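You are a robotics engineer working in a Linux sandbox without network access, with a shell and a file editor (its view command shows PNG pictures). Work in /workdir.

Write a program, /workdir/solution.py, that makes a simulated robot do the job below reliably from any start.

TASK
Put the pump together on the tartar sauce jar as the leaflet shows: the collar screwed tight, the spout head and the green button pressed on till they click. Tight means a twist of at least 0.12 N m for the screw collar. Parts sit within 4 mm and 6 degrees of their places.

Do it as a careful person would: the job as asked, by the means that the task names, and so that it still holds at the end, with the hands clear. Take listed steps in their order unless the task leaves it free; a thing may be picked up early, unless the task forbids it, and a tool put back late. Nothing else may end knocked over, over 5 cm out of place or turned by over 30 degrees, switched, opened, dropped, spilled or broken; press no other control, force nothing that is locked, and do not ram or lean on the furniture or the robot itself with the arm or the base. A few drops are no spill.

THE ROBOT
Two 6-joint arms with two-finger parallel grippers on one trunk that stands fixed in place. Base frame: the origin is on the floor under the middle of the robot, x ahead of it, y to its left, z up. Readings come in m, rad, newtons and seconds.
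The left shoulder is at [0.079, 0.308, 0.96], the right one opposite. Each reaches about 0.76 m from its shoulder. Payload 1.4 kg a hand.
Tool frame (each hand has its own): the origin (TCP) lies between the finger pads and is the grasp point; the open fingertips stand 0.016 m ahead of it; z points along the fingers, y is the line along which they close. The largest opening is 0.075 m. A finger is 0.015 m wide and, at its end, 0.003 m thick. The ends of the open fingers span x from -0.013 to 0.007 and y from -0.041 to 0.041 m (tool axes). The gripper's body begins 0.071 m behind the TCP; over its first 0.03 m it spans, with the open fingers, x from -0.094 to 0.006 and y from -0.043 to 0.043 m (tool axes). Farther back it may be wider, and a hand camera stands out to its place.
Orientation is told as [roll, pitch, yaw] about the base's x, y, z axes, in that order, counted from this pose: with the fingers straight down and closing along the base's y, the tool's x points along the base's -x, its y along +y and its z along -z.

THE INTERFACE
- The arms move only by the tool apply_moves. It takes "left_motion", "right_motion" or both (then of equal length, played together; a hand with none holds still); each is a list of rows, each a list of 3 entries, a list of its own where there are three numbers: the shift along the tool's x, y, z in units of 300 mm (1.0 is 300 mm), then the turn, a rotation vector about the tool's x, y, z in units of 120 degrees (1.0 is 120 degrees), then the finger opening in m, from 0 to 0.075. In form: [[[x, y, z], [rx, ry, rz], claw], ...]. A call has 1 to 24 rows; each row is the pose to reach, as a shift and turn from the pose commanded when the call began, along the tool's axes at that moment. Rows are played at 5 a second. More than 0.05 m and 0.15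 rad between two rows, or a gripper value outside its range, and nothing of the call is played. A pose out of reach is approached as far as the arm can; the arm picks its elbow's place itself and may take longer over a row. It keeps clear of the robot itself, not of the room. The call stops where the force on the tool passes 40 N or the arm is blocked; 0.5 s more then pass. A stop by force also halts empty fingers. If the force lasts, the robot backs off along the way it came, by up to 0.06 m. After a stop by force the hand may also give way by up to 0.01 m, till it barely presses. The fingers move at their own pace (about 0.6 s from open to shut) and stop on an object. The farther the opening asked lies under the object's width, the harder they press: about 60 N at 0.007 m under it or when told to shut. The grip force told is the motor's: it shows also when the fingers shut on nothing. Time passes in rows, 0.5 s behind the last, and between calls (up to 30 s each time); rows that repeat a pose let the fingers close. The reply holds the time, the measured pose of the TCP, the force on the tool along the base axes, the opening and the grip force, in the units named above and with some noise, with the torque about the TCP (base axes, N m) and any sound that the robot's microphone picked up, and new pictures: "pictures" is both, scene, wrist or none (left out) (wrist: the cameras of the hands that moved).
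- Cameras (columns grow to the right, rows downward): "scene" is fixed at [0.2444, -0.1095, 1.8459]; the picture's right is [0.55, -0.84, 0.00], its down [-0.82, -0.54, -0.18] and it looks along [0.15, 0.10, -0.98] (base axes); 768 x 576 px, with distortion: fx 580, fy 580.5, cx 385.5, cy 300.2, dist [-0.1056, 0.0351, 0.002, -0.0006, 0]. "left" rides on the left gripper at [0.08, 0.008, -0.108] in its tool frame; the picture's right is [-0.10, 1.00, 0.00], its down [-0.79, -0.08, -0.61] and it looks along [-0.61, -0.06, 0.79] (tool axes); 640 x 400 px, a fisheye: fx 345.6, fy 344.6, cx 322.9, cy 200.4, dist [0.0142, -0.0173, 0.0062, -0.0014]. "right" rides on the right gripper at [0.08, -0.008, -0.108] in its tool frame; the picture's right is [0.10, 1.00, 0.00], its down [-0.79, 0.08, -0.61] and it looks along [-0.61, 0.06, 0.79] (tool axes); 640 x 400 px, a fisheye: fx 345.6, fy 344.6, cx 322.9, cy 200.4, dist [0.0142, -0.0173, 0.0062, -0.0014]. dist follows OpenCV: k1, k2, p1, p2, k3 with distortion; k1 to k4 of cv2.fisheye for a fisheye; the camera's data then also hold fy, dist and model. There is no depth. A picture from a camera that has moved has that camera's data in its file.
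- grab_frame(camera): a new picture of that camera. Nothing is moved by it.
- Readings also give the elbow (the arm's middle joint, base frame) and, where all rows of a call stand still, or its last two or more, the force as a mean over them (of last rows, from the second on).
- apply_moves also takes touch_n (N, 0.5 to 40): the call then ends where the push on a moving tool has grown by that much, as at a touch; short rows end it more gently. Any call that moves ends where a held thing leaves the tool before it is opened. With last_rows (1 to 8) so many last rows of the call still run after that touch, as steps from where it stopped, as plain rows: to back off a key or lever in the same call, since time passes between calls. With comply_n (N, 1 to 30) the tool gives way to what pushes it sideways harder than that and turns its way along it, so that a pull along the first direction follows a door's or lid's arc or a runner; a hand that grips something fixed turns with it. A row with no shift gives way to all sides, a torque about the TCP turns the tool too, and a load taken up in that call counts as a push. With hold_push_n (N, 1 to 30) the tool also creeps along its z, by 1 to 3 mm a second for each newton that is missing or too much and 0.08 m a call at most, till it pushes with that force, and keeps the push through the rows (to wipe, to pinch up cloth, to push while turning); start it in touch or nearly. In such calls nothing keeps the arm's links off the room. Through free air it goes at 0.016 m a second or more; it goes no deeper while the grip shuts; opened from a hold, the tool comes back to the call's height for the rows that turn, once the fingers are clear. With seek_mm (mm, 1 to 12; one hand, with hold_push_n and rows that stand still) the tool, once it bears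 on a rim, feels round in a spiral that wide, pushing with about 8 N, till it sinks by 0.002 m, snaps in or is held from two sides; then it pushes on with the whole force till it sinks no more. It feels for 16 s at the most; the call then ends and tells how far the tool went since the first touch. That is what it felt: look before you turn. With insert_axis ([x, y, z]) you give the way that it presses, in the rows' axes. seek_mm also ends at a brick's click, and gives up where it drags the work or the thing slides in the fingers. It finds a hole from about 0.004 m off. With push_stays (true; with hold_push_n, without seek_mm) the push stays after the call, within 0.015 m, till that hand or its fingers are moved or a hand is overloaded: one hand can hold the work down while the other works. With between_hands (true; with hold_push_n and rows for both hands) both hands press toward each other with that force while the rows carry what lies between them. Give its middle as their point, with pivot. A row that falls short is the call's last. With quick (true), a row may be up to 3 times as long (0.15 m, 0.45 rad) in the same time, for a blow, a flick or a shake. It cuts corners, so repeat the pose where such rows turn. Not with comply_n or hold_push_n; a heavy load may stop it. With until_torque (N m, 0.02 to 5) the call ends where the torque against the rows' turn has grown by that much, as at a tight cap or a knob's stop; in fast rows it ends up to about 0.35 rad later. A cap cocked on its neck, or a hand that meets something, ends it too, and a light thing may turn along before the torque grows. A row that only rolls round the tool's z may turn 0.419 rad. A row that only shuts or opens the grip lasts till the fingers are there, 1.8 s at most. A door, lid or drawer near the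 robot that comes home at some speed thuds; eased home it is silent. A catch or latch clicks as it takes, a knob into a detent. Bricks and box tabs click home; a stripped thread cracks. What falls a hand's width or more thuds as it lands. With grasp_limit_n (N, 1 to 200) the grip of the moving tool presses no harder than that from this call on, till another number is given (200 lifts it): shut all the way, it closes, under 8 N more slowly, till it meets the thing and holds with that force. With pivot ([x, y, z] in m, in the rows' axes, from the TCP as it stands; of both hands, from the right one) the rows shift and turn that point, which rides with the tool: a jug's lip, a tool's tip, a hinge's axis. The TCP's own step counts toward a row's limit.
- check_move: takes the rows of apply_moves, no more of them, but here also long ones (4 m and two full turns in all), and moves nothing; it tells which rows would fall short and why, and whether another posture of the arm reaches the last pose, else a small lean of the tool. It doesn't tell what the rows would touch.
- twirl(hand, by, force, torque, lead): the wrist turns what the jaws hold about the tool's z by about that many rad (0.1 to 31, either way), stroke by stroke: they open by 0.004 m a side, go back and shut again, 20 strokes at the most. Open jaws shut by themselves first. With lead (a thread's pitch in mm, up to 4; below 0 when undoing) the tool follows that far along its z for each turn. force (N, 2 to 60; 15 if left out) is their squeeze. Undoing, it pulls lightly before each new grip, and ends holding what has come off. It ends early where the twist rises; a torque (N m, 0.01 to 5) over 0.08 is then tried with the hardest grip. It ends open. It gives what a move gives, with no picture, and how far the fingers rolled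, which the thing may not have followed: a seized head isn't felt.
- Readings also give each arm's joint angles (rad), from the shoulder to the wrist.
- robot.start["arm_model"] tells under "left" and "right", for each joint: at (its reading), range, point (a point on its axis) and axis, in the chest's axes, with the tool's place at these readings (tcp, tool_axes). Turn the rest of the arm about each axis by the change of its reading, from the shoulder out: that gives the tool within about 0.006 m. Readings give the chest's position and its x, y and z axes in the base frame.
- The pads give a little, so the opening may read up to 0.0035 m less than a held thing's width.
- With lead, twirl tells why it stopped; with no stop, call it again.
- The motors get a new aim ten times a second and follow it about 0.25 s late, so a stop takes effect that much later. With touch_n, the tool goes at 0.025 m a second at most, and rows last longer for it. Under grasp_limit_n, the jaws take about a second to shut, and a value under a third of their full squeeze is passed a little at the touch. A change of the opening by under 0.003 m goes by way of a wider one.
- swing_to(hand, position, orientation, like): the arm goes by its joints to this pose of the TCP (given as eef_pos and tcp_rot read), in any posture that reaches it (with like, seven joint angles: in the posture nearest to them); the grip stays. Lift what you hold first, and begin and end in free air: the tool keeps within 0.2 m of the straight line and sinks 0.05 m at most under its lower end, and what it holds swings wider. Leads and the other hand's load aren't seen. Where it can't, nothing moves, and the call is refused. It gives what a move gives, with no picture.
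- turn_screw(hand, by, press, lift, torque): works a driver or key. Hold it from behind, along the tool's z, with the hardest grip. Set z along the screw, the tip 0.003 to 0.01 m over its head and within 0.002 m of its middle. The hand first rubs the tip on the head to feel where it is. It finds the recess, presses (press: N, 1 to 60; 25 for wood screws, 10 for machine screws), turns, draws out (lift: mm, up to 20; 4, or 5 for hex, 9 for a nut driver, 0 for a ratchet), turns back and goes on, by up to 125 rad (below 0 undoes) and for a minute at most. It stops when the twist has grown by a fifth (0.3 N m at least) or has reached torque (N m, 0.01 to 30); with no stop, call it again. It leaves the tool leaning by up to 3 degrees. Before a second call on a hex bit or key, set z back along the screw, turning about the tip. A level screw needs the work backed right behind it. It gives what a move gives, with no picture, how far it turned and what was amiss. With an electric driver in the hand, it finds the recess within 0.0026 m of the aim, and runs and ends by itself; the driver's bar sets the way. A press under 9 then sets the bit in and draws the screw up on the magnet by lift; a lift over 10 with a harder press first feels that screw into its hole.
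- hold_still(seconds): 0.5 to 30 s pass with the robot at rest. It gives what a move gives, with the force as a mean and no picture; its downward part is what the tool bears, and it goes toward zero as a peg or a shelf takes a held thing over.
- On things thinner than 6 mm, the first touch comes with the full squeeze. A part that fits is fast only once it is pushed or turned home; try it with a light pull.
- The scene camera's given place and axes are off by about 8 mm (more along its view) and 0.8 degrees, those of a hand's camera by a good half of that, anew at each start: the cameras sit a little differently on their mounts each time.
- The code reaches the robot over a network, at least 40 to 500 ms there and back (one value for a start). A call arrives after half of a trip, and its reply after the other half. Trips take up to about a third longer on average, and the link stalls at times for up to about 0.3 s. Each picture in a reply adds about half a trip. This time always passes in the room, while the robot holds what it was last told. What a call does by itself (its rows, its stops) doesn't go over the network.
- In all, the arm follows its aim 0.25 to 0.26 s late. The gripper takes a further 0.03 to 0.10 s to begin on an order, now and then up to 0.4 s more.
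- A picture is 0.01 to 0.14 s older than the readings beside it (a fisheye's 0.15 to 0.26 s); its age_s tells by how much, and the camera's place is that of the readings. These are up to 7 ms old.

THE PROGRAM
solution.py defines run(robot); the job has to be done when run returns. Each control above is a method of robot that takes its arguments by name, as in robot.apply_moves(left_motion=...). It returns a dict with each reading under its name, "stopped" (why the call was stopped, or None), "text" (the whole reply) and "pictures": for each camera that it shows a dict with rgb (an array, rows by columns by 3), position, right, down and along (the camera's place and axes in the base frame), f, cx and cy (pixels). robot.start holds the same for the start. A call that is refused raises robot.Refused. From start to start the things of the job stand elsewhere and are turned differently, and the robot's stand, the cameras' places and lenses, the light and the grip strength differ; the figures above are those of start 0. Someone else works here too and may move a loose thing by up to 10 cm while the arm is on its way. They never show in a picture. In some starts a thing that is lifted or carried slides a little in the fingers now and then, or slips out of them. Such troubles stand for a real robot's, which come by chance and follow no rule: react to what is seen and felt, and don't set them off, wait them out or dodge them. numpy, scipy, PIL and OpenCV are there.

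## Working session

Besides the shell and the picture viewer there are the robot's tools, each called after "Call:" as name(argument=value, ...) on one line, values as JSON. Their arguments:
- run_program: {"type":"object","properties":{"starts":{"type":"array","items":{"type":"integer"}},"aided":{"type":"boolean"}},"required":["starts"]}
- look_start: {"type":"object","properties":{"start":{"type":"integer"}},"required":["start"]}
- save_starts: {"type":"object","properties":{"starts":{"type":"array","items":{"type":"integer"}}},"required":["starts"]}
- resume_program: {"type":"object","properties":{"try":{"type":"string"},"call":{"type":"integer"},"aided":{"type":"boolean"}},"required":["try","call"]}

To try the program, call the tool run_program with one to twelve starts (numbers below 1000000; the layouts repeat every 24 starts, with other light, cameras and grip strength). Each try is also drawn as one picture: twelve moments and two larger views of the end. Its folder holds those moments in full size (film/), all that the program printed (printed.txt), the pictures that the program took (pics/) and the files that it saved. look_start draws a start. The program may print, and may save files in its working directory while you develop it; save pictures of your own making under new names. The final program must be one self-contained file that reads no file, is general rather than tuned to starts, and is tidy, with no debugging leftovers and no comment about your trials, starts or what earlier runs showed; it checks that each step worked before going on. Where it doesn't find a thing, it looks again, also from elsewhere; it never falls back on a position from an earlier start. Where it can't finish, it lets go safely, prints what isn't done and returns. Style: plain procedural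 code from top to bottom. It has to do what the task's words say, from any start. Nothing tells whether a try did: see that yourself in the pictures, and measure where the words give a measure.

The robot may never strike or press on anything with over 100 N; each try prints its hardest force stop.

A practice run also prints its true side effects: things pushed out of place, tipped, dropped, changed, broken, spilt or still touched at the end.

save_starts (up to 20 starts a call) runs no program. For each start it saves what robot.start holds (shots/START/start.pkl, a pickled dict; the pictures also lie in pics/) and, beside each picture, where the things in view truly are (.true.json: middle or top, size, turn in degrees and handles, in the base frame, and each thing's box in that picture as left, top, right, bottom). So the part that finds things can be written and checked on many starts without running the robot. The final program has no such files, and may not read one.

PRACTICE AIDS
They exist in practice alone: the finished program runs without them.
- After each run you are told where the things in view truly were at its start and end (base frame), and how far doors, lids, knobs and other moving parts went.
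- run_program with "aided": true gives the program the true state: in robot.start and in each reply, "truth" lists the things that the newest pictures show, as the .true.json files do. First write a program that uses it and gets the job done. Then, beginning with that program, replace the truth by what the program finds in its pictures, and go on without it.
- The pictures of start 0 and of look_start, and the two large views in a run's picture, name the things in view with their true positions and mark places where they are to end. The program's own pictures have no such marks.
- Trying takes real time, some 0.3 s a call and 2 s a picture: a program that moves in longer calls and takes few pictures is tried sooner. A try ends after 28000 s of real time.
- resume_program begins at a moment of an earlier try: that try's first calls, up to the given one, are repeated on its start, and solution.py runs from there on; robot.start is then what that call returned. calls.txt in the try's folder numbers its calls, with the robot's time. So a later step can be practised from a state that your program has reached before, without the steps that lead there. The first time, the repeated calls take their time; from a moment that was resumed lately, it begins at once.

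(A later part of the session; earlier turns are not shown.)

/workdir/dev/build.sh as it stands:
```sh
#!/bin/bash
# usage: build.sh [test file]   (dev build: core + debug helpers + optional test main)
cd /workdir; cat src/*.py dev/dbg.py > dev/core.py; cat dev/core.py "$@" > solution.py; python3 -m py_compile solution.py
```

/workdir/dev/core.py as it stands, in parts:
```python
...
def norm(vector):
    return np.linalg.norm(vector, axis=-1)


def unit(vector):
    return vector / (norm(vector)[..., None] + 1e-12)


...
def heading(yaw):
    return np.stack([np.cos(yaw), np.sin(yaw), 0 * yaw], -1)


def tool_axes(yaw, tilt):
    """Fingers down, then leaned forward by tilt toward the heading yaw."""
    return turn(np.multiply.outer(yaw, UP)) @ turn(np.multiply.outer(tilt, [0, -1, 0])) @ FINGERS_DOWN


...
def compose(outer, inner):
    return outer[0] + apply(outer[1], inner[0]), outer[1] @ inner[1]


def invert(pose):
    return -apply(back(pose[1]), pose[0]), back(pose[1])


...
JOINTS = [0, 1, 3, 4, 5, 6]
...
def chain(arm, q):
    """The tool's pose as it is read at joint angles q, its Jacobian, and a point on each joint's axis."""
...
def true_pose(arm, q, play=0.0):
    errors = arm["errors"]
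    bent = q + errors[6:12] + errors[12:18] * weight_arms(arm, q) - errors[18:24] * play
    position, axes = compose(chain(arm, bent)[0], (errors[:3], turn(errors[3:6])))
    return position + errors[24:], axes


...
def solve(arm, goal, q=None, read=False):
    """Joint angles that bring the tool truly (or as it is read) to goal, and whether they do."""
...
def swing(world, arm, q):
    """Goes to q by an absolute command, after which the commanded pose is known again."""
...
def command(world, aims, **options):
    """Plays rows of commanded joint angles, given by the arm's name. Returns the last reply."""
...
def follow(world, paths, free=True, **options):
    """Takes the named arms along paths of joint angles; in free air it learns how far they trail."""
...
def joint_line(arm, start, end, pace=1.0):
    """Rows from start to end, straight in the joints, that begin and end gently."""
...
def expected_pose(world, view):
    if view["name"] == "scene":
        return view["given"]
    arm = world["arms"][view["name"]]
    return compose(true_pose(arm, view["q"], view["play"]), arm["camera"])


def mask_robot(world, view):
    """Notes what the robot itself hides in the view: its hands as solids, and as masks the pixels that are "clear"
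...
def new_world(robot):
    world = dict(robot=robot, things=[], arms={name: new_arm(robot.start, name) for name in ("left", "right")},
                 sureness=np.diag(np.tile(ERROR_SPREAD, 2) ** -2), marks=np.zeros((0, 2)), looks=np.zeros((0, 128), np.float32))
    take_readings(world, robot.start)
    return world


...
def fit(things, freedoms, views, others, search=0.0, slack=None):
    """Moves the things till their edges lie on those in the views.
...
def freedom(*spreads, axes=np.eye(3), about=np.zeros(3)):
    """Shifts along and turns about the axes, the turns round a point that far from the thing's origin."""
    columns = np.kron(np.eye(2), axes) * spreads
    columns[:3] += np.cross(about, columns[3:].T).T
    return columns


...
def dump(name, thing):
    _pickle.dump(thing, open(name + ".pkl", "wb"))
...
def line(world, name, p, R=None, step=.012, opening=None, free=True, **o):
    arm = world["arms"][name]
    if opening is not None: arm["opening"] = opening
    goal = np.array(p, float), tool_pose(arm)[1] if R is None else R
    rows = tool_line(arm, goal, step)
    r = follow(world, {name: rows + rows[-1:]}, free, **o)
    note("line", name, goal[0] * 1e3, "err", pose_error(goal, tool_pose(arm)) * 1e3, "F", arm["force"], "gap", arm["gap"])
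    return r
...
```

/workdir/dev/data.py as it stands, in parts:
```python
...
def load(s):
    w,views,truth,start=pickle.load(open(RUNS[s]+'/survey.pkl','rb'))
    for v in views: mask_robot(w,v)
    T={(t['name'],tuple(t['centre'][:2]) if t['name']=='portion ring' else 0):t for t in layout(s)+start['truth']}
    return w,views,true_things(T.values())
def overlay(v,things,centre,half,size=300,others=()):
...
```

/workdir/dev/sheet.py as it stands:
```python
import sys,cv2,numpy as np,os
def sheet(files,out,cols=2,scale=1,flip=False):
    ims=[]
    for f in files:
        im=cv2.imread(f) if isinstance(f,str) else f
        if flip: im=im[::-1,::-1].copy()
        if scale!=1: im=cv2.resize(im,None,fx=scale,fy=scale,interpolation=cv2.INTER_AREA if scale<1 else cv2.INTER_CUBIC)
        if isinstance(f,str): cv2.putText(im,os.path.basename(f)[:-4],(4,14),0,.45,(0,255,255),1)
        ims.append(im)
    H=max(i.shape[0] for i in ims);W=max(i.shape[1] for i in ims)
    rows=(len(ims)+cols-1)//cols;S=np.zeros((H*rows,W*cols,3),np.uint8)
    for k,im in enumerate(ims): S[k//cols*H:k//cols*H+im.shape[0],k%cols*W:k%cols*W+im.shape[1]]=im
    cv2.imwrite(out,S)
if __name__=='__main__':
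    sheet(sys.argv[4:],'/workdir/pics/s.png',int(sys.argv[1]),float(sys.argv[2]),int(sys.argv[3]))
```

View /workdir/runs/014_start22/film.png

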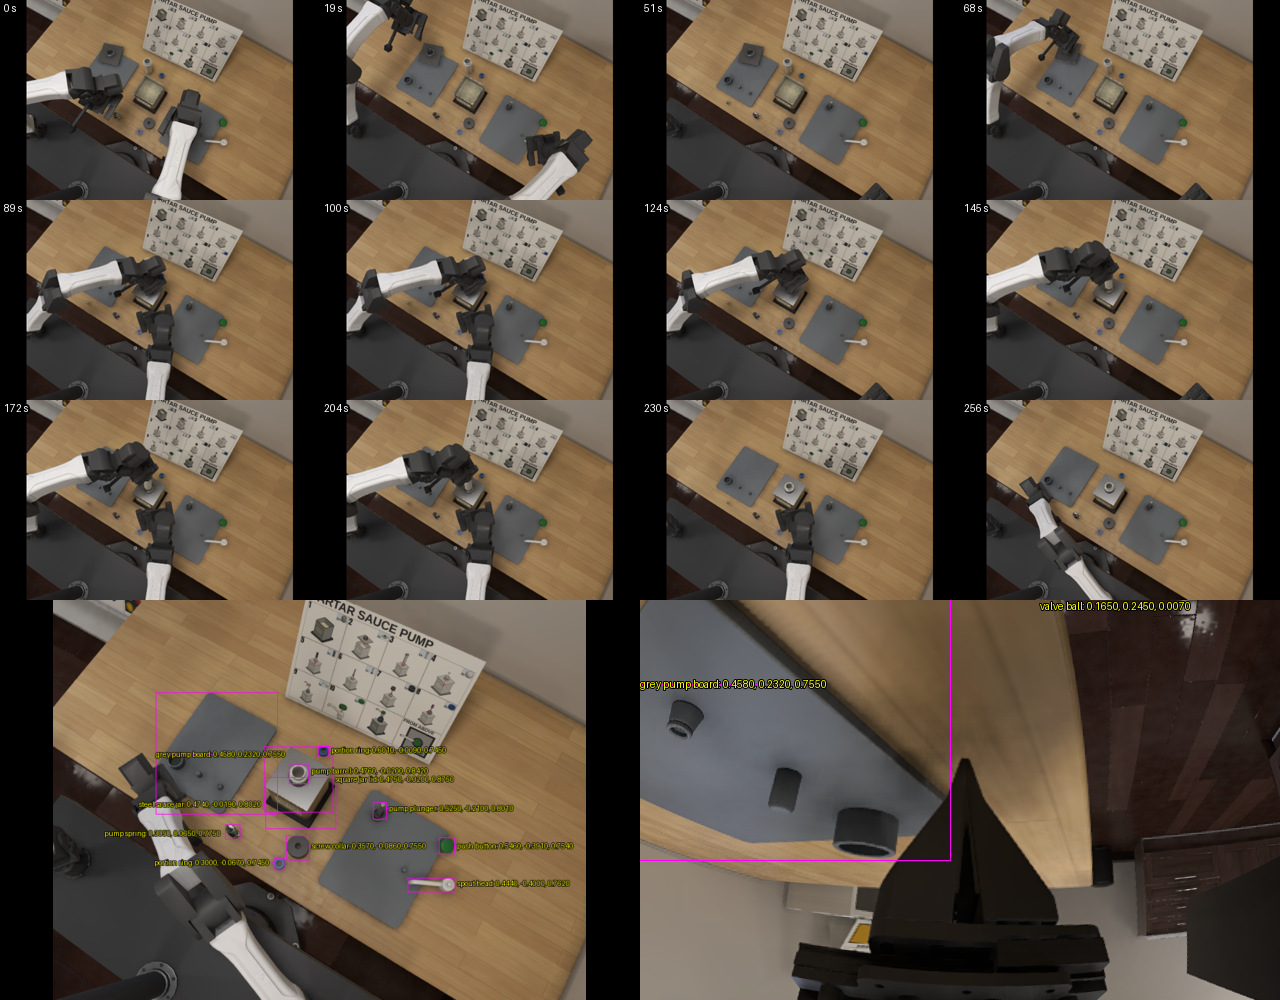

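```bash
cd /workdir/dev; cat > ld.py <<'E'
from data import *
def shots(run):
    w=pickle.load(open(glob.glob(f'/workdir/runs/{run}*/shots.pkl')[0],'rb'))
    for v in w['shots']: mask_robot(w,v)
    return w,w['shots']
E
timeout 100 python3 - <<'E'
from ld import *
w,S=shots('014')
for n,t,q,aim,F,M,g in [l for l in w['log'] if l[0]=='right'][-19:]:
    a=w['arms'][n];print(t,true_pose(a,q,np.tanh((aim-q)/.005))[0]*1e3,(aim-q)*1e3,F,M,g)
print(q,w['things'][-1], [t for t in w['things'] if t['kind']=='ball'])
for n in('left','right'):
    a=w['arms'][n];X=[];Y=[]
    for m,t,q,aim,F,M,g in w['log']:
        if m==n: X.append(aim-q);Y.append(chain(a,q)[1].T@np.r_[F,M])
    X=np.array(X);Y=np.array(Y)
    for j in range(6):
        p=np.polyfit(X[:,j],Y[:,j],1);print(n,j,p,np.std(Y[:,j]-np.polyval(p,X[:,j])),np.std(Y[:,j]))
ims=[overlay(S[k],S[k].get('fitted',[]),c,h,400) for k,c,h in ((5,[.472,-.02,.87],150),(6,[.472,-.02,.87],110),(20,[.472,-.02,.94],150),(21,[.472,-.02,.94],130))]
ims+=[overlay(S[24],[t for t in w['things'] if t['kind']=='ball'],[.287,.234,.747],40,400),overlay(S[24],w['things'],[.287,.234,.747],250,400),overlay(S[22],w['things'],[.472,-.02,.89],120,400),overlay(S[23],w['things'],[.472,-.02,.89],100,400)]
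sheet(ims,'/workdir/pics/s.png',4)
E
```

```text
234.5 [280.24 231.48 804.41] [ -2.61  25.75 -31.71  24.96   8.03  10.9 ] [-2.2 -6.1  0.4] [ 0.06 -0.02  0.03] 0.0378
235.3 [280.74 231.4  804.41] [ -1.96  25.19 -30.64  24.47   8.32   9.75] [-1.5 -6.5 -0.7] [ 0.05 -0.05  0.03] 0.0378
237.3 [282.8  228.48 764.42] [ -4.15  29.91  -0.04 -15.94  -9.54   8.2 ] [-1.2 -2.6  3.2] [-0.04  0.02  0.  ] 0.038
238.3 [282.46 228.54 764.12] [ -6.87  38.93   4.27 -34.43   4.3    7.31] [-2.3 -4.2  4.5] [-0.06  0.08  0.05] 0.0381
239.4 [282.43 228.83 763.71] [ -9.89  49.94   1.   -44.38   7.59   6.06] [-2.3 -3.   7.5] [-0.11  0.12  0.05] 0.0381
240.4 [282.56 228.66 763.22] [-11.64  59.16   1.04 -57.3   12.43   4.45] [-3.6 -6.1  8.3] [-0.06  0.13  0.06] 0.0381
241.5 [282.82 228.57 762.82] [-13.47  68.07   0.46 -68.92  15.68   2.74] [-3.6 -6.   9.7] [-0.09  0.18  0.12] 0.0381
242.6 [283.13 228.36 762.43] [-13.11  77.23  -1.84 -78.63  25.58   3.71] [ -6.2 -10.8  12.3] [-0.04  0.19  0.15] 0.0381
243.6 [283.09 228.38 762.14] [-13.97  83.32   2.57 -94.15  31.     0.92] [ -6.3 -11.7  12.8] [0.02 0.24 0.18] 0.0381
244.7 [283.19 228.49 761.95] [ -15.24   88.24    8.02 -110.78   35.18    0.78] [ -5.8 -12.1  14.7] [-0.02  0.26  0.18] 0.0381
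245.7 [283.18 228.7  761.85] [ -16.74   94.69    8.23 -122.64   39.11    0.5 ] [ -6.3 -12.8  16.8] [-0.03  0.31  0.16] 0.0381
246.8 [283.28 228.7  761.65] [ -18.03  101.45    6.84 -132.79   43.22    0.55] [ -8.2 -13.1  17.9] [-0.04  0.31  0.16] 0.0381
247.8 [283.38 228.71 761.46] [ -19.12  104.78   12.96 -149.72   47.56    0.53] [ -8.5 -14.8  17.5] [-0.04  0.29  0.14] 0.0381
248.9 [283.49 228.72 761.17] [ -20.11  108.62   15.42 -163.81   51.87    0.53] [ -8.8 -15.7  19.6] [-0.07  0.24  0.1 ] 0.0381
249.9 [283.57 228.83 761.07] [ -20.87  114.     13.45 -173.54   56.6    -0.16] [ -9.2 -15.2  20.1] [-0.11  0.18  0.13] 0.0381
251.0 [283.57 228.84 760.88] [ -22.44  117.32   15.89 -187.11   58.69   -0.7 ] [-10.2 -16.5  20.8] [-0.11  0.19  0.13] 0.0381
252.0 [283.66 228.97 760.79] [ -23.41  118.87   21.46 -203.56   62.29   -1.47] [-11.  -17.   22.2] [-0.13  0.21  0.11] 0.0381
253.9 [289.72 242.94 764.12] [ -23.77  111.     29.53 -139.67   59.71   -3.06] [0.4 0.7 1.9] [0.02 0.03 0.03] 0.0102
255.8 [290.2  239.3  770.47] [  4.78 -41.9  -19.23  17.05  -8.81   1.18] [ 0.8  0.  -2.1] [ 0.02 -0.01  0.01] 0.0
[1.18 1.14 0.95 0.48 1.59 0.07] {'kind': 'pump board', 'pose': (array([0.46, 0.23, 0.74]), array([[ 1.  , -0.01,  0.  ],
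       [ 0.01,  1.  , -0.  ],
       [-0.  ,  0.  ,  1.  ]]))} [{'kind': 'ball', 'pose': (array([0.29, 0.23, 0.75]), array([[-0.95,  0.33,  0.01],
       [-0.33, -0.95,  0.02],
       [ 0.01,  0.02,  1.  ]])), 'score': np.float64(0.1601844428353371), 'seen': np.int64(20), 'doubt': array([[ 0.,  0., -0., -0., -0.,  0.],
       [ 0.,  0., -0.,  0.,  0.,  0.],
       [-0., -0.,  0.,  0., -0.,  0.],
       [-0.,  0.,  0.,  0., -0.,  0.],
       [-0.,  0., -0., -0.,  0.,  0.],
       [ 0.,  0.,  0.,  0.,  0.,  0.]]), 'grasp': (array([ 0.02, -0.  ,  0.02]), array([[ 0.6 ,  0.59, -0.54],
       [ 0.71, -0.71,  0.02],
       [-0.37, -0.39, -0.84]])), 'least gap': 0.006200000000000001, 'lost': True}]
left 0 [-25.99  -0.01] 0.2325857124971414 0.2528284113887612
left 1 [-14.11  -0.04] 0.7485963625186741 0.8027946926582661
left 2 [-60.26  -0.13] 0.5745251923657275 0.8532931014371888
left 3 [ 5.24 -0.19] 0.6584956594577872 0.6636720755202118
left 4 [-1.62  0.  ] 0.08617310834179422 0.0870623415668328
left 5 [-1.56 -0.  ] 0.03711893232853508 0.03879509022645362
right 0 [-62.37  -0.03] 0.25798723495755266 0.4801489189964895
right 1 [-49.95  -0.48] 0.7988286520412201 1.8811215428469874
right 2 [-59.63  -0.11] 0.30652438035503093 0.5987089185325839
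right 3 [-15.21  -0.36] 0.5459583608400137 0.8122682820765856
right 4 [-10.85  -0.02] 0.11671654824665942 0.2290512899169796
right 5 [-5.15 -0.01] 0.05042710281579924 0.06192677889312561
```

View /workdir/pics/s.png

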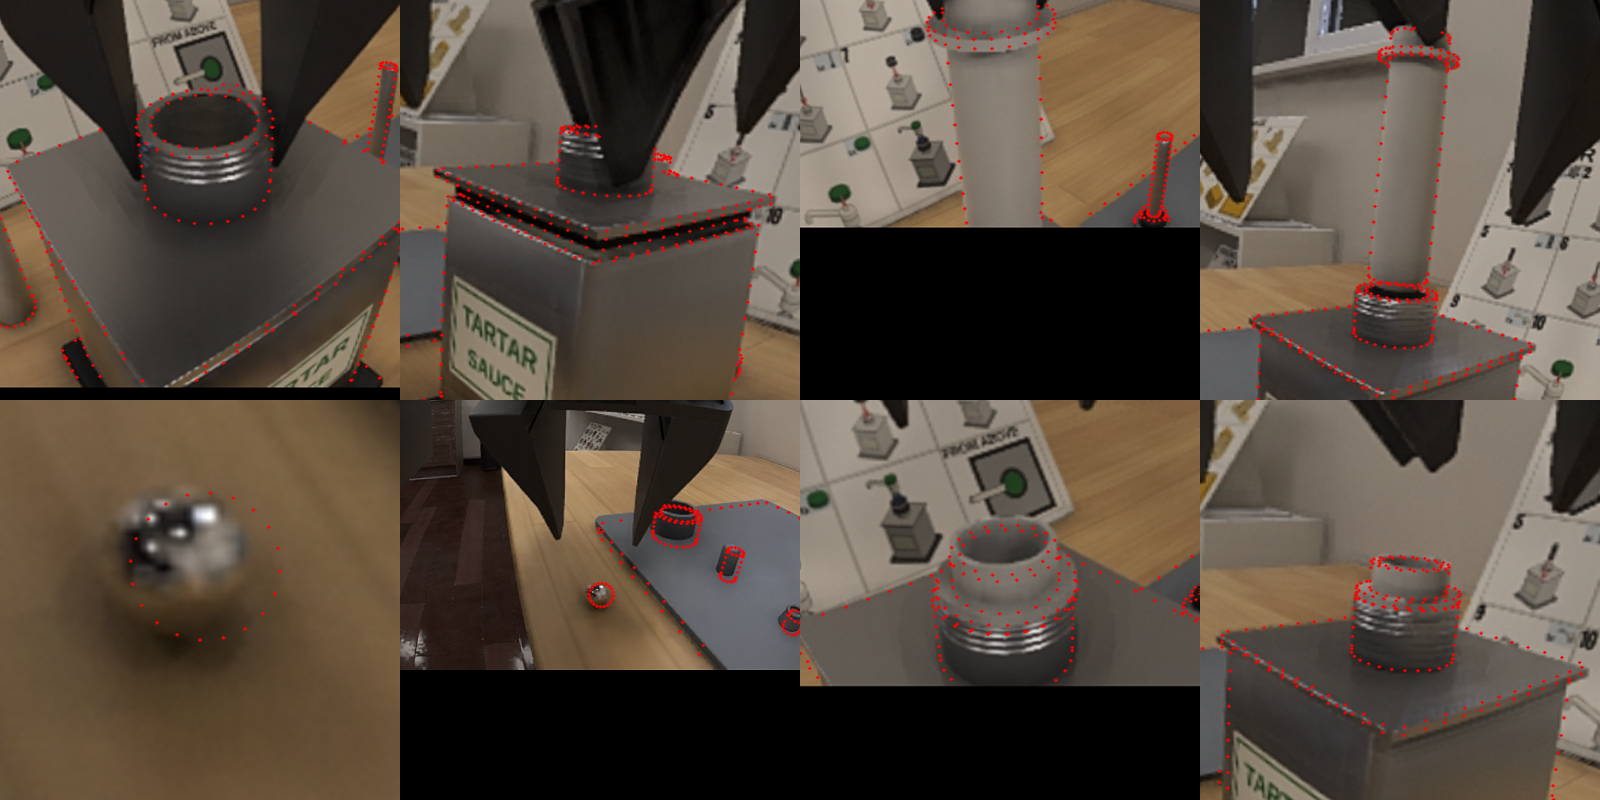

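```bash
cd /workdir/dev; cat > nud.py <<'E'
from ld import *
import sys
ims=[np.full((400,500,3),255,np.uint8) for _ in range(6)]
for run in sys.argv[1:]:
  w=pickle.load(open(glob.glob(f'/workdir/runs/{run}*/shots.pkl')[0],'rb'))
  for n,col in(('left',(255,0,0)),('right',(0,0,255))):
    L=[l for l in w['log'] if l[0]==n]
    for a,b in zip(L,L[1:]):
        if b[1]-a[1]>1.3 or np.abs(b[3]-a[3]).max()<1e-6 or np.abs(b[3]-b[2]).max()>.05: continue
        for j in range(6):
            x=(b[3]-a[2])[j]*1e3;y=(b[2]-a[2])[j]*1e3
            cv2.circle(ims[j],(int(250+x*6),int(200-y*10)),2,col,-1)
for j,im in enumerate(ims):
    for x in range(-40,41,10): cv2.line(im,(250+x*6,0),(250+x*6,400),(0,0,0) if x==0 else (220,220,220))
    for y in range(-20,21,5): cv2.line(im,(0,200+y*10),(500,200+y*10),(0,0,0) if y==0 else (220,220,220))
    cv2.putText(im,str(j),(5,20),0,.7,(0,0,0));cv2.rectangle(im,(0,0),(499,399),(0,0,0))
sheet(ims,'/workdir/pics/s.png',3)
E
timeout 100 python3 nud.py 014
```

```text
(no output)
```

View /workdir/pics/s.png

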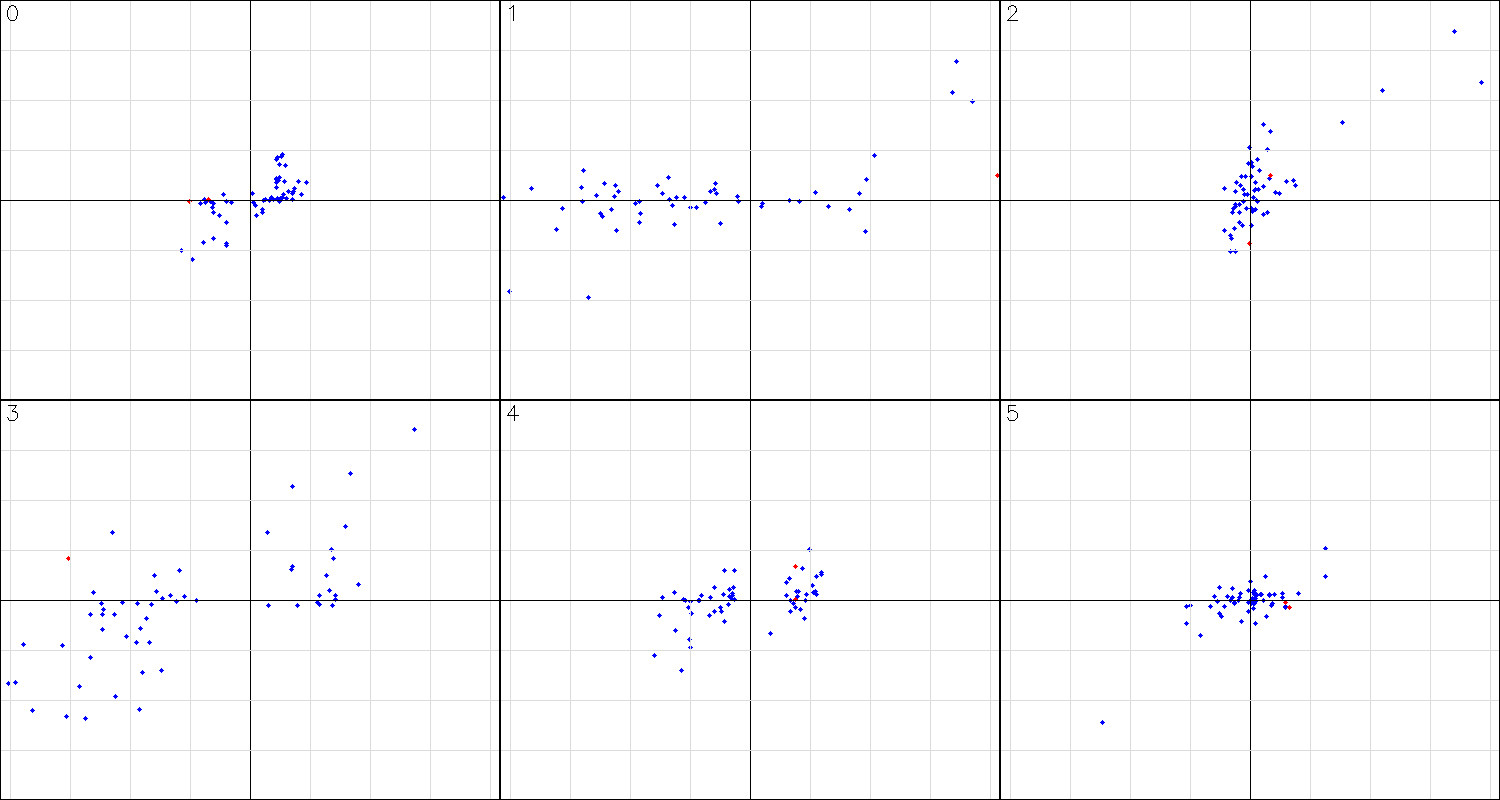

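```bash
cd /workdir; cat > dev/t_j.py <<'E'
def run(robot):
    world = new_world(robot); A = world["arms"]; rec = []
    for arm in A.values():
        swing(world, arm, solve(arm, (np.array([.3, .42 * arm["side"], 1.0]), tool_axes(0., .1)))[0])
    P = {n: solve(a, (np.array([.5, .2 * a["side"], 1.0]), tool_axes(-.3 * a["side"], .4)))[0] for n, a in A.items()}
    follow(world, {n: joint_line(a, a["q"], P[n]) + [P[n]] for n, a in A.items()})
    def step(tag, aims, rows=1):
        r = command(world, {n: [aims[n]] * rows for n in A})
        for n, a in A.items(): rec.append((tag, n, r["t"], a["aim"].copy(), a["q"].copy(), np.array(r[n + "_joint angles"])[JOINTS], np.array(r[n + "_eef_pos"]), np.array(r[n + "_tcp_rot"]), np.array(r[n + "_force"])))
    for _ in range(3): step("still", {n: a["aim"] for n, a in A.items()})
    for _ in range(3): step("centre", {n: a["q"] if _ == 0 else a["aim"] for n, a in A.items()})
    for j, s in ((3, .003), (4, .003), (1, .005)):
        for way, count in ((1, 9), (-1, 14)):
            for _ in range(count): step(j, {n: a["aim"] + np.eye(6)[j] * s * way for n, a in A.items()})
        step(j, {n: a["aim"] + np.eye(6)[j] * s * 4 for n, a in A.items()})
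    dump("rec", (rec, A))
E
dev/build.sh dev/t_j.py
```

```text
(no output)
```

Call:
run_program(starts=[1,2])

```text
start 1: the program ran to its end; ended at 94 s after 81 calls; force stops 0; side effects: none; picture: runs/015_start1/film.png
truly, at the start (base frame, m): steel sauce jar middle [0.619, -0.034, 0.802], turned 178.0 degrees; square jar lid middle [0.554, 0.259, 0.765], turned 32.0 degrees; pump barrel middle [0.346, 0.106, 0.807], turned 129.0 degrees; valve ball middle [0.311, -0.202, 0.747], turned -91.0 degrees; pump spring middle [0.348, -0.116, 0.775], turned 145.0 degrees; pump plunger middle [0.575, -0.21, 0.8], turned -90.0 degrees; portion ring middle [0.329, -0.015, 0.745], turned 140.0 degrees; portion ring middle [0.332, -0.258, 0.745], turned -150.0 degrees; screw collar middle [0.429, -0.332, 0.763], turned 10.0 degrees; spout head middle [0.439, -0.451, 0.758], turned 13.0 degrees; push button middle [0.51, -0.14, 0.748], turned 172.0 degrees; grey spout board middle [0.495, -0.275, 0.75], turned -90.0 degrees; grey pump board middle [0.525, 0.225, 0.755], turned -95.0 degrees
truly, at the end (base frame, m): steel sauce jar middle [0.619, -0.034, 0.802], turned 178.0 degrees; square jar lid middle [0.554, 0.259, 0.765], turned 32.0 degrees; pump barrel middle [0.346, 0.106, 0.807], turned 129.0 degrees; valve ball middle [0.311, -0.202, 0.747], turned -91.0 degrees; pump spring middle [0.348, -0.116, 0.775], turned 145.0 degrees; pump plunger middle [0.575, -0.21, 0.8], turned -90.0 degrees; portion ring middle [0.329, -0.015, 0.745], turned 140.0 degrees; portion ring middle [0.332, -0.258, 0.745], turned -150.0 degrees; screw collar middle [0.429, -0.332, 0.763], turned 10.0 degrees; spout head middle [0.439, -0.451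, 0.758], turned 13.0 degrees; push button middle [0.51, -0.14, 0.748], turned 172.0 degrees; grey pump board middle [0.525, 0.225, 0.755], turned -95.0 degrees; grey spout board middle [0.495, -0.275, 0.75], turned -90.0 degrees; sauce pump leaflet middle [0.844, -0.039, 0.873], turned -89.0 degrees

start 2: the program ran to its end; ended at 73 s after 81 calls; force stops 0; side effects: none; picture: runs/015_start2/film.png
truly, at the start (base frame, m): steel sauce jar middle [0.53, 0.034, 0.802], turned 98.0 degrees; square jar lid middle [0.566, 0.251, 0.765], turned 80.0 degrees; pump barrel middle [0.488, 0.477, 0.807], turned 25.0 degrees; valve ball middle [0.565, 0.137, 0.747], turned 111.0 degrees; pump spring middle [0.319, 0.271, 0.783], turned -132.0 degrees; pump plunger middle [0.525, -0.11, 0.8], turned -90.0 degrees; portion ring middle [0.422, -0.335, 0.745], turned 125.0 degrees; portion ring middle [0.321, -0.117, 0.753], turned -18.0 degrees; screw collar middle [0.437, -0.121, 0.763], turned 30.0 degrees; spout head middle [0.341, 0.011, 0.758], turned -124.0 degrees; push button middle [0.277, -0.253, 0.748], turned -23.0 degrees; grey spout board middle [0.445, -0.175, 0.75], turned -90.0 degrees; grey pump board middle [0.452, 0.278, 0.755], turned -90.0 degrees
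truly, at the end (base frame, m): steel sauce jar middle [0.53, 0.034, 0.802], turned 98.0 degrees; square jar lid middle [0.566, 0.251, 0.765], turned 80.0 degrees; pump barrel middle [0.488, 0.477, 0.807], turned 25.0 degrees; valve ball middle [0.565, 0.137, 0.747], turned 111.0 degrees; pump spring middle [0.319, 0.271, 0.783], turned -132.0 degrees; pump plunger middle [0.525, -0.11, 0.8], turned -90.0 degrees; portion ring middle [0.422, -0.335, 0.745], turned 125.0 degrees; portion ring middle [0.321, -0.117, 0.753], turned -18.0 degrees; screw collar middle [0.437, -0.121, 0.763], turned 30.0 degrees; spout head middle [0.341, 0.011, 0.758], turned -124.0 degrees; push button middle [0.277, -0.253, 0.748], turned -23.0 degrees; grey spout board middle [0.445, -0.175, 0.75], turned -90.0 degrees; grey pump board middle [0.452, 0.278, 0.755], turned -90.0 degrees; sauce pump leaflet middle [0.801, -0.003, 0.873], turned -81.0 degrees
```

```bash
cd /workdir/dev; timeout 100 python3 - <<'E'
from data import *
np.set_printoptions(precision=1)
for d in sorted(glob.glob('/workdir/runs/015*')):
    rec,A=pickle.load(open(d+'/rec.pkl','rb'))
    for n in A:
        R=[r for r in rec if r[1]==n];print(d,n,R[0][4]-R[0][5])
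        if d.endswith('1') and n=='left':
            for r in R[:14]: print(r[0],r[2],(r[3]-R[0][4])*1e3,(r[4]-R[0][4])*1e3,(r[5]-R[0][5])*1e3,(r[6]-R[0][6])*1e3)
        for j in (3,4,1):
            Q=[r for r in R if r[0]==j];J=chain(A[n],Q[0][4])[1][:3,j];b=[r for r in R if r[2]<Q[0][2]][-1]
            print(' j',j,'aim',' '.join('%5.0f'%((r[3]-b[4])[j]*1e3) for r in Q))
            print('     pos',' '.join('%5.1f'%((r[6]-b[6])@J/(J@J)*1e3) for r in Q))
            print('     off',' '.join('%5.1f'%(norm(np.cross(r[6]-b[6],unit(J)))*1e3) for r in Q))
E
```

```text
/workdir/runs/015_start1 left [ 0. -0.  0. -0. -0.  0.]
still 7.9 [  2.6  10.5 -11.2 -10.   -0.7  14.1] [0. 0. 0. 0. 0. 0.] [0. 0. 0. 0. 0. 0.] [0. 0. 0.]
still 9.0 [  2.6  10.5 -11.2 -10.   -0.7  14.1] [ 0.2  0.6 -0.9  0.3  0.1  0.2] [0. 0. 0. 0. 0. 2.] [ 0.1 -0.1  0. ]
still 10.1 [  2.6  10.5 -11.2 -10.   -0.7  14.1] [ 0.1  1.2 -2.2  1.   0.   0.1] [0. 0. 0. 0. 0. 2.] [ 0.2 -0.1  0.1]
centre 11.2 [ 0.1  1.2 -2.2  1.   0.   0.1] [-0.8  1.5 -4.   2.5 -0.3 -0.8] [ 0.  0. -2.  0.  0.  0.] [0.3 0.3 0.4]
centre 12.2 [ 0.1  1.2 -2.2  1.   0.   0.1] [-0.8  1.4 -3.4  2.  -0.3 -0.8] [ 0.  0. -2.  0.  0.  0.] [0.3 0.3 0.3]
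centre 13.3 [ 0.1  1.2 -2.2  1.   0.   0.1] [-0.8  1.4 -3.4  2.  -0.3 -0.8] [ 0.  0. -2.  0.  0.  0.] [0.3 0.3 0.3]
3 14.4 [ 0.1  1.2 -2.2  4.   0.   0.1] [-0.4  1.7 -3.8  2.1 -0.2 -0.3] [0. 0. 0. 0. 0. 0.] [0.3 0.1 0.3]
3 15.5 [ 0.1  1.2 -2.2  7.   0.   0.1] [-0.5 -0.2  0.3 -0.1 -0.2 -0.4] [ 0. -2.  0. -1.  0.  0.] [0.  0.2 0. ]
3 16.6 [ 0.1  1.2 -2.2 10.   0.   0.1] [ 0.2 -0.5  1.3  0.1  0.6  1.1] [0. 0. 0. 0. 0. 0.] [-0.3  0.  -0.2]
3 17.7 [ 0.1  1.2 -2.2 13.   0.   0.1] [ 0.  -0.6  1.4  0.1  0.5  0.9] [0. 0. 0. 0. 0. 0.] [-0.3  0.1 -0.2]
3 18.7 [ 0.1  1.2 -2.2 16.   0.   0.1] [-0.2 -0.6  1.1  0.5  0.4  0.7] [0. 0. 0. 0. 0. 0.] [-0.3  0.2 -0.1]
3 19.8 [ 0.1  1.2 -2.2 19.   0.   0.1] [-0.9 -0.3  0.2  1.1  0.1  0. ] [ 0. -2.  0.  0.  0.  0.] [-0.2  0.5  0. ]
3 20.9 [ 0.1  1.2 -2.2 22.   0.   0.1] [-0.9 -0.8  1.   0.8  0.1  0.1] [ 0. -2.  0.  0.  0.  0.] [-0.3  0.5  0. ]
3 22.0 [ 0.1  1.2 -2.2 25.   0.   0.1] [ 0.3 -0.8  1.6 14.3 -0.7 -0.3] [ 1.  0.  0. 16.  0.  0.] [-3.7  0.6 -0.9]
 j 3 aim     2     5     8    11    14    17    20    23    26    23    20    17    14    11     8     5     2    -1    -4    -7   -10   -13   -16    -4
     pos  -0.2   1.4   2.5   2.6   2.6   2.4   2.8  16.9  17.2  18.5  19.1  19.3  19.1  18.9  18.1  18.2  18.2  17.7  12.2  11.8  -1.0  -3.9  -4.0  -3.7
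     off   0.2   0.3   0.6   0.5   0.3   0.2   0.2   0.6   0.8   0.5   0.5   0.4   0.6   0.4   0.2   0.3   0.3   0.3   0.5   0.5   0.2   0.5   0.1   0.3
 j 4 aim     3     6     9    12    15    18    21    24    27    24    21    18    15    12     9     6     3     0    -3    -6    -9   -12   -15    -3
     pos   1.9   3.1   4.1   3.5   4.8   8.8  13.6  16.7  16.4  16.4  15.1  14.5  15.8  13.2  10.0   8.4  10.9  10.9   5.3   0.6   0.6  -3.1  -3.9  -2.7
     off   0.0   0.1   0.2   0.2   0.2   0.3   0.3   0.3   0.3   0.3   0.4   0.4   0.4   0.4   0.4   0.6   0.6   0.6   0.5   0.4   0.4   0.5   0.5   0.5
 j 1 aim     7    12    17    22    27    32    37    42    47    42    37    32    27    22    17    12     7     2    -3    -8   -13   -18   -23    -3
     pos   1.7   2.0   2.7   3.3   3.5   4.4   8.3  13.9  27.6  31.0  30.6  30.4  29.3  28.8  28.6  27.9  27.0  26.8  26.1  17.2  16.5   7.4   7.1   7.6
     off   1.1   1.5   0.6   1.2   0.9   0.9   1.2   1.0   1.5   1.3   1.2   0.9   1.1   0.7   0.5   0.6   0.4   0.4   0.7   0.6   0.4   0.1   0.1   0.1
/workdir/runs/015_start1 right [ 0.  0. -0.  0.  0.  0.]
 j 3 aim     1     4     7    10    13    16    19    22    25    22    19    16    13    10     7     4     1    -2    -5    -8   -11   -14   -17    -5
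     pos  -0.1   8.9   9.0   9.0  14.0  14.4  16.3  17.2  17.2  20.9  21.0  21.0  20.9  20.3  20.3  19.9   9.5   8.8   9.0   8.9  -2.6  -3.1  -3.5  -3.1
     off   0.1   1.8   2.0   1.8   1.9   1.9   2.0   1.8   1.8   2.0   1.9   2.0   1.9   1.8   2.0   2.0   1.7   1.7   1.8   1.8   1.5   1.7   1.7   1.7
 j 4 aim     4     7    10    13    16    19    22    25    28    25    22    19    16    13    10     7     4     1    -2    -5    -8   -11   -14    -2
     pos   1.3   1.3  -0.0   0.7  -0.0   4.1   9.8  14.7  14.9  10.6   9.7  10.4  10.4   7.3   9.1  11.0   8.5   7.2   6.3   4.0   3.3   2.7  -5.2  -0.2
     off   0.1   0.1   0.1   0.2   0.2   0.2   0.1   0.1   0.2   1.5   1.6   1.8   1.8   1.8   1.7   1.7   1.7   1.7   1.6   1.7   1.6   1.6   1.6   1.7
 j 1 aim     6    11    16    21    26    31    36    41    46    41    36    31    26    21    16    11     6     1    -4    -9   -14   -19   -24    -4
     pos   0.2   0.2   0.6   1.1   6.6   7.0  14.8  20.6  26.5  28.2  28.0  28.0  27.8  28.0  27.6  26.9  26.7  26.0  24.8  21.1  11.8  11.6   5.4   6.3
     off   0.4   0.7   1.2   0.3   0.3   0.3   0.8   0.7   0.8   1.6   1.4   1.4   0.9   0.9   0.8   1.0   1.1   1.1   1.5   1.4   1.2   0.9   0.7   1.1
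/workdir/runs/015_start2 left [ 0.  0. -0.  0. -0.  0.]
 j 3 aim     3     6     9    12    15    18    21    24    27    24    21    18    15    12     9     6     3    -0    -3    -6    -9   -12   -15    -3
     pos   0.3   0.6   1.3   2.3   2.2   8.3  10.1  10.0  17.5  20.3  20.0  20.0  20.2  19.8  18.8  18.1  17.4  17.0   7.4   6.8   6.8  -1.8  -3.2  -2.8
     off   0.7   0.5   0.3   0.7   0.6   0.8   0.6   0.5   0.6   0.5   0.4   0.4   0.6   0.6   1.0   0.6   0.7   0.8   0.4   0.3   0.6   0.6   0.5   0.5
 j 4 aim     3     6     9    12    15    18    21    24    27    24    21    18    15    12     9     6     3     0    -3    -6    -9   -12   -15    -3
     pos   0.0   3.8   1.9   5.8   5.3   5.3  10.8  13.3  18.1  15.6  11.5  14.0  12.8  11.5  11.5  12.7  11.5   8.6   9.3   9.2   4.6   2.1  -3.3  -0.8
     off   0.1   0.1   0.0   0.3   0.2   0.2   0.2   0.2   0.3   0.3   0.2   0.2   0.1   0.2   0.2   0.2   0.2   0.1   0.1   0.1   0.3   0.3   0.2   0.3
 j 1 aim     6    11    16    21    26    31    36    41    46    41    36    31    26    21    16    11     6     1    -4    -9   -14   -19   -24    -4
     pos  -0.0   0.9   1.1   1.2   5.3   6.2  21.4  21.6  21.9  22.6  22.4  22.5  21.8  21.8  21.1  21.1  19.9  19.9  19.4  19.2  17.7  10.1  -1.2  -0.1
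     off   0.5   0.5   0.5   0.3   0.6   0.4   0.5   0.5   0.2   0.8   0.8   0.6   0.6   0.7   1.0   1.0   0.7   0.9   0.8   0.9   0.4   0.7   0.5   0.9
/workdir/runs/015_start2 right [-0.  0. -0.  0. -0. -0.]
 j 3 aim     2     5     8    11    14    17    20    23    26    23    20    17    14    11     8     5     2    -1    -4    -7   -10   -13   -16    -4
     pos   0.2   2.8   2.9   8.0   8.8   8.7   9.3   9.3   9.5   9.9   9.9  13.5  15.2  15.4  14.9  14.4  14.2  14.0   7.2   5.3   5.1  -3.1  -3.8  -3.5
     off   0.1   0.7   0.9   0.6   0.5   0.5   0.6   0.5   0.5   0.5   0.6   0.7   0.6   0.6   0.6   0.5   0.5   0.6   0.8   0.6   0.6   0.4   0.4   0.3
 j 4 aim     2     5     8    11    14    17    20    23    26    23    20    17    14    11     8     5     2    -1    -4    -7   -10   -13   -16    -4
     pos   0.6   3.5   1.8   2.8   3.0   4.9   8.2  11.4  17.1  16.3  18.8  17.1  15.8  11.7  14.9  13.1  16.2  10.4   8.5   4.6   1.5  -0.4  -2.3  -1.7
     off   0.0   0.3   0.2   0.3   0.3   0.3   0.2   0.2   0.3   0.2   0.2   0.3   0.3   0.3   0.4   0.5   0.4   0.5   0.5   0.4   0.4   0.4   0.4   0.4
 j 1 aim     5    10    15    20    25    30    35    40    45    40    35    30    25    20    15    10     5     0    -5   -10   -15   -20   -25    -5
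     pos   0.2   0.5   0.9   1.4   8.7   8.7  13.3  17.8  24.0  24.5  24.3  24.1  23.8  23.4  23.4  22.9  22.7  22.5  21.8  20.9   6.4   4.4   3.0   2.9
     off   0.1   0.7   0.1   0.1   0.2   0.3   0.4   0.4   0.3   0.3   0.3   0.2   0.4   0.3   0.3   0.1   0.5   0.1   0.3   0.1   0.6   0.5   0.5   0.8
```

```bash
cd /workdir/dev; timeout 200 python3 - <<'E'
from ld import *
np.set_printoptions(precision=2)
w,S=shots('014')
a=w['arms']['left'];L=[l for l in w['log'] if l[0]=='left']
for ks in ((1,3,5),(10,12,14,16,18,20)):
  F=S[ks[-1]]['fitted'];jar=[t for t in F if t['kind']=='jar'][0];lid=[t for t in F if t['kind']=='lid'][0]
  for k in ks:
    v=S[k];held=[dict(t) for t in v['fitted'] if t['kind']==('lid' if k<9 else 'barrel')]
    T=[dict(jar)]+([dict(lid)] if k>9 else [])
    fit(T,[np.eye(6)*1e-6]*len(T),[v],held,0,[freedom(.002,.002,.002,.004,.004,.004)])
    tgt=np.array([.472,-.022,.88])
    e=expected_pose(w,dict(v,play=np.zeros(6)));d=compose(v['pose'],compose(invert(e),(tgt,np.eye(3))))[0]-tgt
    az=v['q'][0];hist=[l for l in L if l[1]<=v['t']]
    p=np.zeros(6)
    for l0,l1 in zip(hist,hist[1:]): p=np.clip(p+(l1[2]-l0[2])/np.array([.0035,.002,.002,.002,.002,.002]),-1,1)
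    print(k,'rad/tan/z',np.array([d@heading(az),d@heading(az+np.pi/2),d[2]])*1e3,'lead',v['play'],'op',p,'q0',[round(l[2][0]*1e3,1) for l in hist[-4:]])
E
```

```text
1 rad/tan/z [-1.91  0.47 -1.29] lead [ 0.03  0.94 -1.   -1.    0.98  0.97] op [ 0.9   1.   -1.    1.    0.98  0.83] q0 [np.float64(27.8), np.float64(669.4), np.float64(669.2), np.float64(669.1)]
3 rad/tan/z [ 0.46  1.12 -2.81] lead [ 0.8  -1.   -0.68 -1.    0.94 -0.44] op [ 1.   -1.    1.   -0.97  0.32 -0.43] q0 [np.float64(660.8), np.float64(661.3), np.float64(662.1), np.float64(662.2)]
5 rad/tan/z [ 0.02  0.66 -1.92] lead [-0.06 -1.   -0.79 -0.99  0.81  0.13] op [ 0.4  -1.    1.   -1.    1.    0.55] q0 [np.float64(655.7), np.float64(659.7), np.float64(660.3), np.float64(660.3)]
10 rad/tan/z [-0.16  2.96  0.48] lead [-0.09  1.   -0.8  -0.95 -0.67  0.91] op [ 1.   -0.15  0.   -0.18  1.    1.  ] q0 [np.float64(441.8), np.float64(683.8), np.float64(683.8), np.float64(683.9)]
12 rad/tan/z [ 1.85  1.69 -0.2 ] lead [ 0.36  0.88  0.08 -0.93 -0.98 -0.41] op [ 1.    0.83  0.69 -0.89  0.48 -0.42] q0 [np.float64(676.5), np.float64(678.2), np.float64(678.2), np.float64(678.5)]
14 rad/tan/z [ 0.12  0.37 -0.02] lead [-0.13  0.66  0.51 -0.95 -0.84  0.95] op [-0.2   0.74 -0.4   0.34 -0.95  0.3 ] q0 [np.float64(678.2), np.float64(678.5), np.float64(674.2), np.float64(674.3)]
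16 rad/tan/z [ 1.35  1.87 -0.66] lead [ 0.65 -0.35 -0.3  -1.   -0.48  0.06] op [ 1.   -0.28  1.   -1.    0.39  0.64] q0 [np.float64(673.1), np.float64(673.3), np.float64(673.3), np.float64(673.3)]
18 rad/tan/z [ 1.18  0.99 -1.2 ] lead [ 0.55 -1.   -0.29  0.98  0.96 -0.24] op [ 0.69 -0.47 -0.28  0.33  0.07  0.79] q0 [np.float64(668.7), np.float64(670.9), np.float64(672.2), np.float64(672.3)]
20 rad/tan/z [-0.53  1.26 -1.58] lead [-0.31 -1.   -0.54  0.94 -0.4  -0.  ] op [ 0.34 -0.94  0.94 -0.53 -0.25  0.33] q0 [np.float64(672.3), np.float64(673.5), np.float64(671.3), np.float64(671.2)]
```

```bash
cd /workdir/dev; timeout 200 python3 - <<'E'
from ld import *
np.set_printoptions(precision=2)
w,S=shots('014')
a=w['arms']['left'];L=[l for l in w['log'] if l[0]=='left'];print(a['axes'],a['range'].T,a['errors'][18:24]*1e3)
for ks in ((1,3,5),(10,12,14,16,18,20)):
  F=S[ks[-1]]['fitted'];jar=[t for t in F if t['kind']=='jar'][0];lid=[t for t in F if t['kind']=='lid'][0]
  for k in ks:
    v=S[k];held=[dict(t) for t in v['fitted'] if t['kind']==('lid' if k<9 else 'barrel')]
    T=[dict(jar)]+([dict(lid)] if k>9 else [])
    fit(T,[np.eye(6)*1e-6]*len(T),[v],held,0,[freedom(.002,.002,.002,.004,.004,.004)])
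    tgt=np.array([.472,-.022,.88])
    hist=[l for l in L if l[1]<=v['t']]
    p=np.zeros(6)
    for l0,l1 in zip(hist,hist[1:]): p=np.clip(p+(l1[2]-l0[2])/np.array([.0035,.002,.002,.002,.002,.002]),-1,1)
    out=[]
    for pl in (np.zeros(6),v['play'],p):
        e=expected_pose(w,dict(v,play=pl));d=compose(v['pose'],compose(invert(e),(tgt,np.eye(3))))[0]-tgt
        az=-v['q'][0];out.append(np.array([d@heading(az),d@heading(az+np.pi/2),d[2]])*1e3)
    print(k,'rad/tan/z none,lead,op',*out)
E
```

```text
[[ 0.    0.   -1.  ]
 [ 0.69  0.73  0.  ]
 [ 0.69  0.73  0.  ]
 [ 0.69  0.73  0.  ]
 [ 0.73 -0.69  0.  ]
 [-0.01 -0.    1.  ]] [[-2.58 -1.54  0.03 -1.54  0.03 -2.06]
 [ 3.02  2.06  3.05  1.54  3.11  2.06]] [3.77 0.71 0.28 0.48 1.82 1.99]
1 rad/tan/z none,lead,op [-0.9  -1.75 -1.29] [-0.75 -1.56 -1.5 ] [-1.02 -3.27 -1.58]
3 rad/tan/z none,lead,op [-0.97  0.72 -2.81] [-0.76 -0.51 -2.37] [-0.89 -1.11 -2.52]
5 rad/tan/z none,lead,op [-0.63  0.19 -1.92] [-0.39  0.55 -1.47] [-0.52 -0.33 -1.62]
10 rad/tan/z none,lead,op [-2.93  0.44  0.48] [-2.7  -0.01  0.25] [-2.82 -1.29  0.56]
12 rad/tan/z none,lead,op [-1.26  2.16 -0.2 ] [-1.15  1.07 -0.49] [-1.2   0.55 -0.51]
14 rad/tan/z none,lead,op [-0.33  0.2  -0.02] [-0.21 -0.24 -0.26] [-0.38  0.03 -0.28]
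16 rad/tan/z none,lead,op [-1.53  1.73 -0.66] [-1.29  0.18 -0.46] [-1.37 -0.22 -0.6 ]
18 rad/tan/z none,lead,op [-0.7   1.37 -1.2 ] [-0.79  0.86 -0.87] [-0.66 -0.18 -1.02]
20 rad/tan/z none,lead,op [-1.35 -0.23 -1.58] [-1.41  0.18 -1.22] [-1.26 -1.13 -1.31]
```

```bash
cd /workdir/dev; timeout 200 python3 - <<'E'
from ld import *
w,S=shots('014')
a=w['arms']['right'];L=[l for l in w['log'] if l[0]=='right'][-17:-2]
X=np.array([l[3]-l[2] for l in L]);Y=np.array([chain(a,l[2])[1].T@np.r_[l[4],l[5]] for l in L])
for j in range(6): print(j,np.polyfit(X[:,j],Y[:,j],1),X[[0,-1],j]*1e3,Y[[0,-1],j])
E
cd ..; grep -n "text" dev/t_e2.py dev/t_e1.py | head; cat runs/008*/notes.txt | cut -c1-220 | tail -40; cat dev/t_e2.py
```

```text
0 [-99.04  -0.47] [ -4.15 -23.41] [0.07 2.2 ]
1 [-77.74   1.27] [ 29.91 118.87] [-1.2  -8.36]
2 [-19.43  -0.39] [-0.04 21.46] [-0.11 -0.83]
3 [-14.34   0.23] [ -15.94 -203.56] [0.43 2.96]
4 [-9.7  -0.15] [-9.54 62.29] [-0.02 -0.78]
5 [-5.98  0.03] [ 8.2  -1.47] [-0.    0.09]
def run(robot):
    world = resume(robot, "006_start1/survey")
    L, R = world["arms"]["left"], world["arms"]["right"]
    ax = {"right": tool_axes(.67, .15), "left": tool_axes(-.5, .15)}
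    P = {"right": np.array([.40, -.13, .95]), "left": np.array([.42, .2, .96])}
    go(world, "right", P["right"], ax["right"]); go(world, "left", P["left"], ax["left"])
    log = []
    def rec(tag): log.append((tag, {n: (a["aim"].copy(), a["q"].copy(), np.array(world["reply"][n + "_eef_pos"])) for n, a in world["arms"].items()}))
    def Q(n, d): return solve(world["arms"][n], (P[n] + d, ax[n]))[0]
    rng = np.random.default_rng(0)
    def both(f): command(world, {n: f(n) for n in P}, quick=mode.startswith("osc"))
    rec("hold")
    for k in range(5):
        take_readings(world, robot.hold_still(seconds=.5)); rec("hold")
    band = np.array([.007, .02, -.015, .015, .012, .011])
    for mode in ("step", "ramp", "joint", "osc", "osc2"):
        for k in range(8):
            d = rng.normal(size=3) * .001
            if mode == "step": both(lambda n: [Q(n, d + [0, 0, .03])] * 3 + [Q(n, d)] * 3)
            if mode == "ramp": both(lambda n: [Q(n, d + [0, 0, .03])] * 3 + [Q(n, d + [0, 0, z]) for z in (.024, .018, .012, .006, 0, 0, 0)])
            if mode == "joint": both(lambda n: [Q(n, d) - 2.2 * band] * 3 + [Q(n, d)] * 3)
            if mode == "osc": both(lambda n: [Q(n, d * 2) + band * s for s in (2, 2, -1.8, -1.8, 1.5, 1.5, -1.25, -1.25, 1, 1, -.75, -.75, .5, .5, 0, 0)])
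            if mode == "osc2": both(lambda n: [Q(n, d * 2) + band * s for s in (3, -3, 3, -3, 2.6, -2.4, 2.2, -2, 1.8, -1.6, 1.4, -1.2, 1, -.7, .3, 0, 0)])
            rec(mode)
            if k < 2:
                take_readings(world, robot.hold_still(seconds=1)); rec(mode + "+")
    dump("fine", (bare(world), log))cat: 'runs/008*/notes.txt': No such file or directory
```

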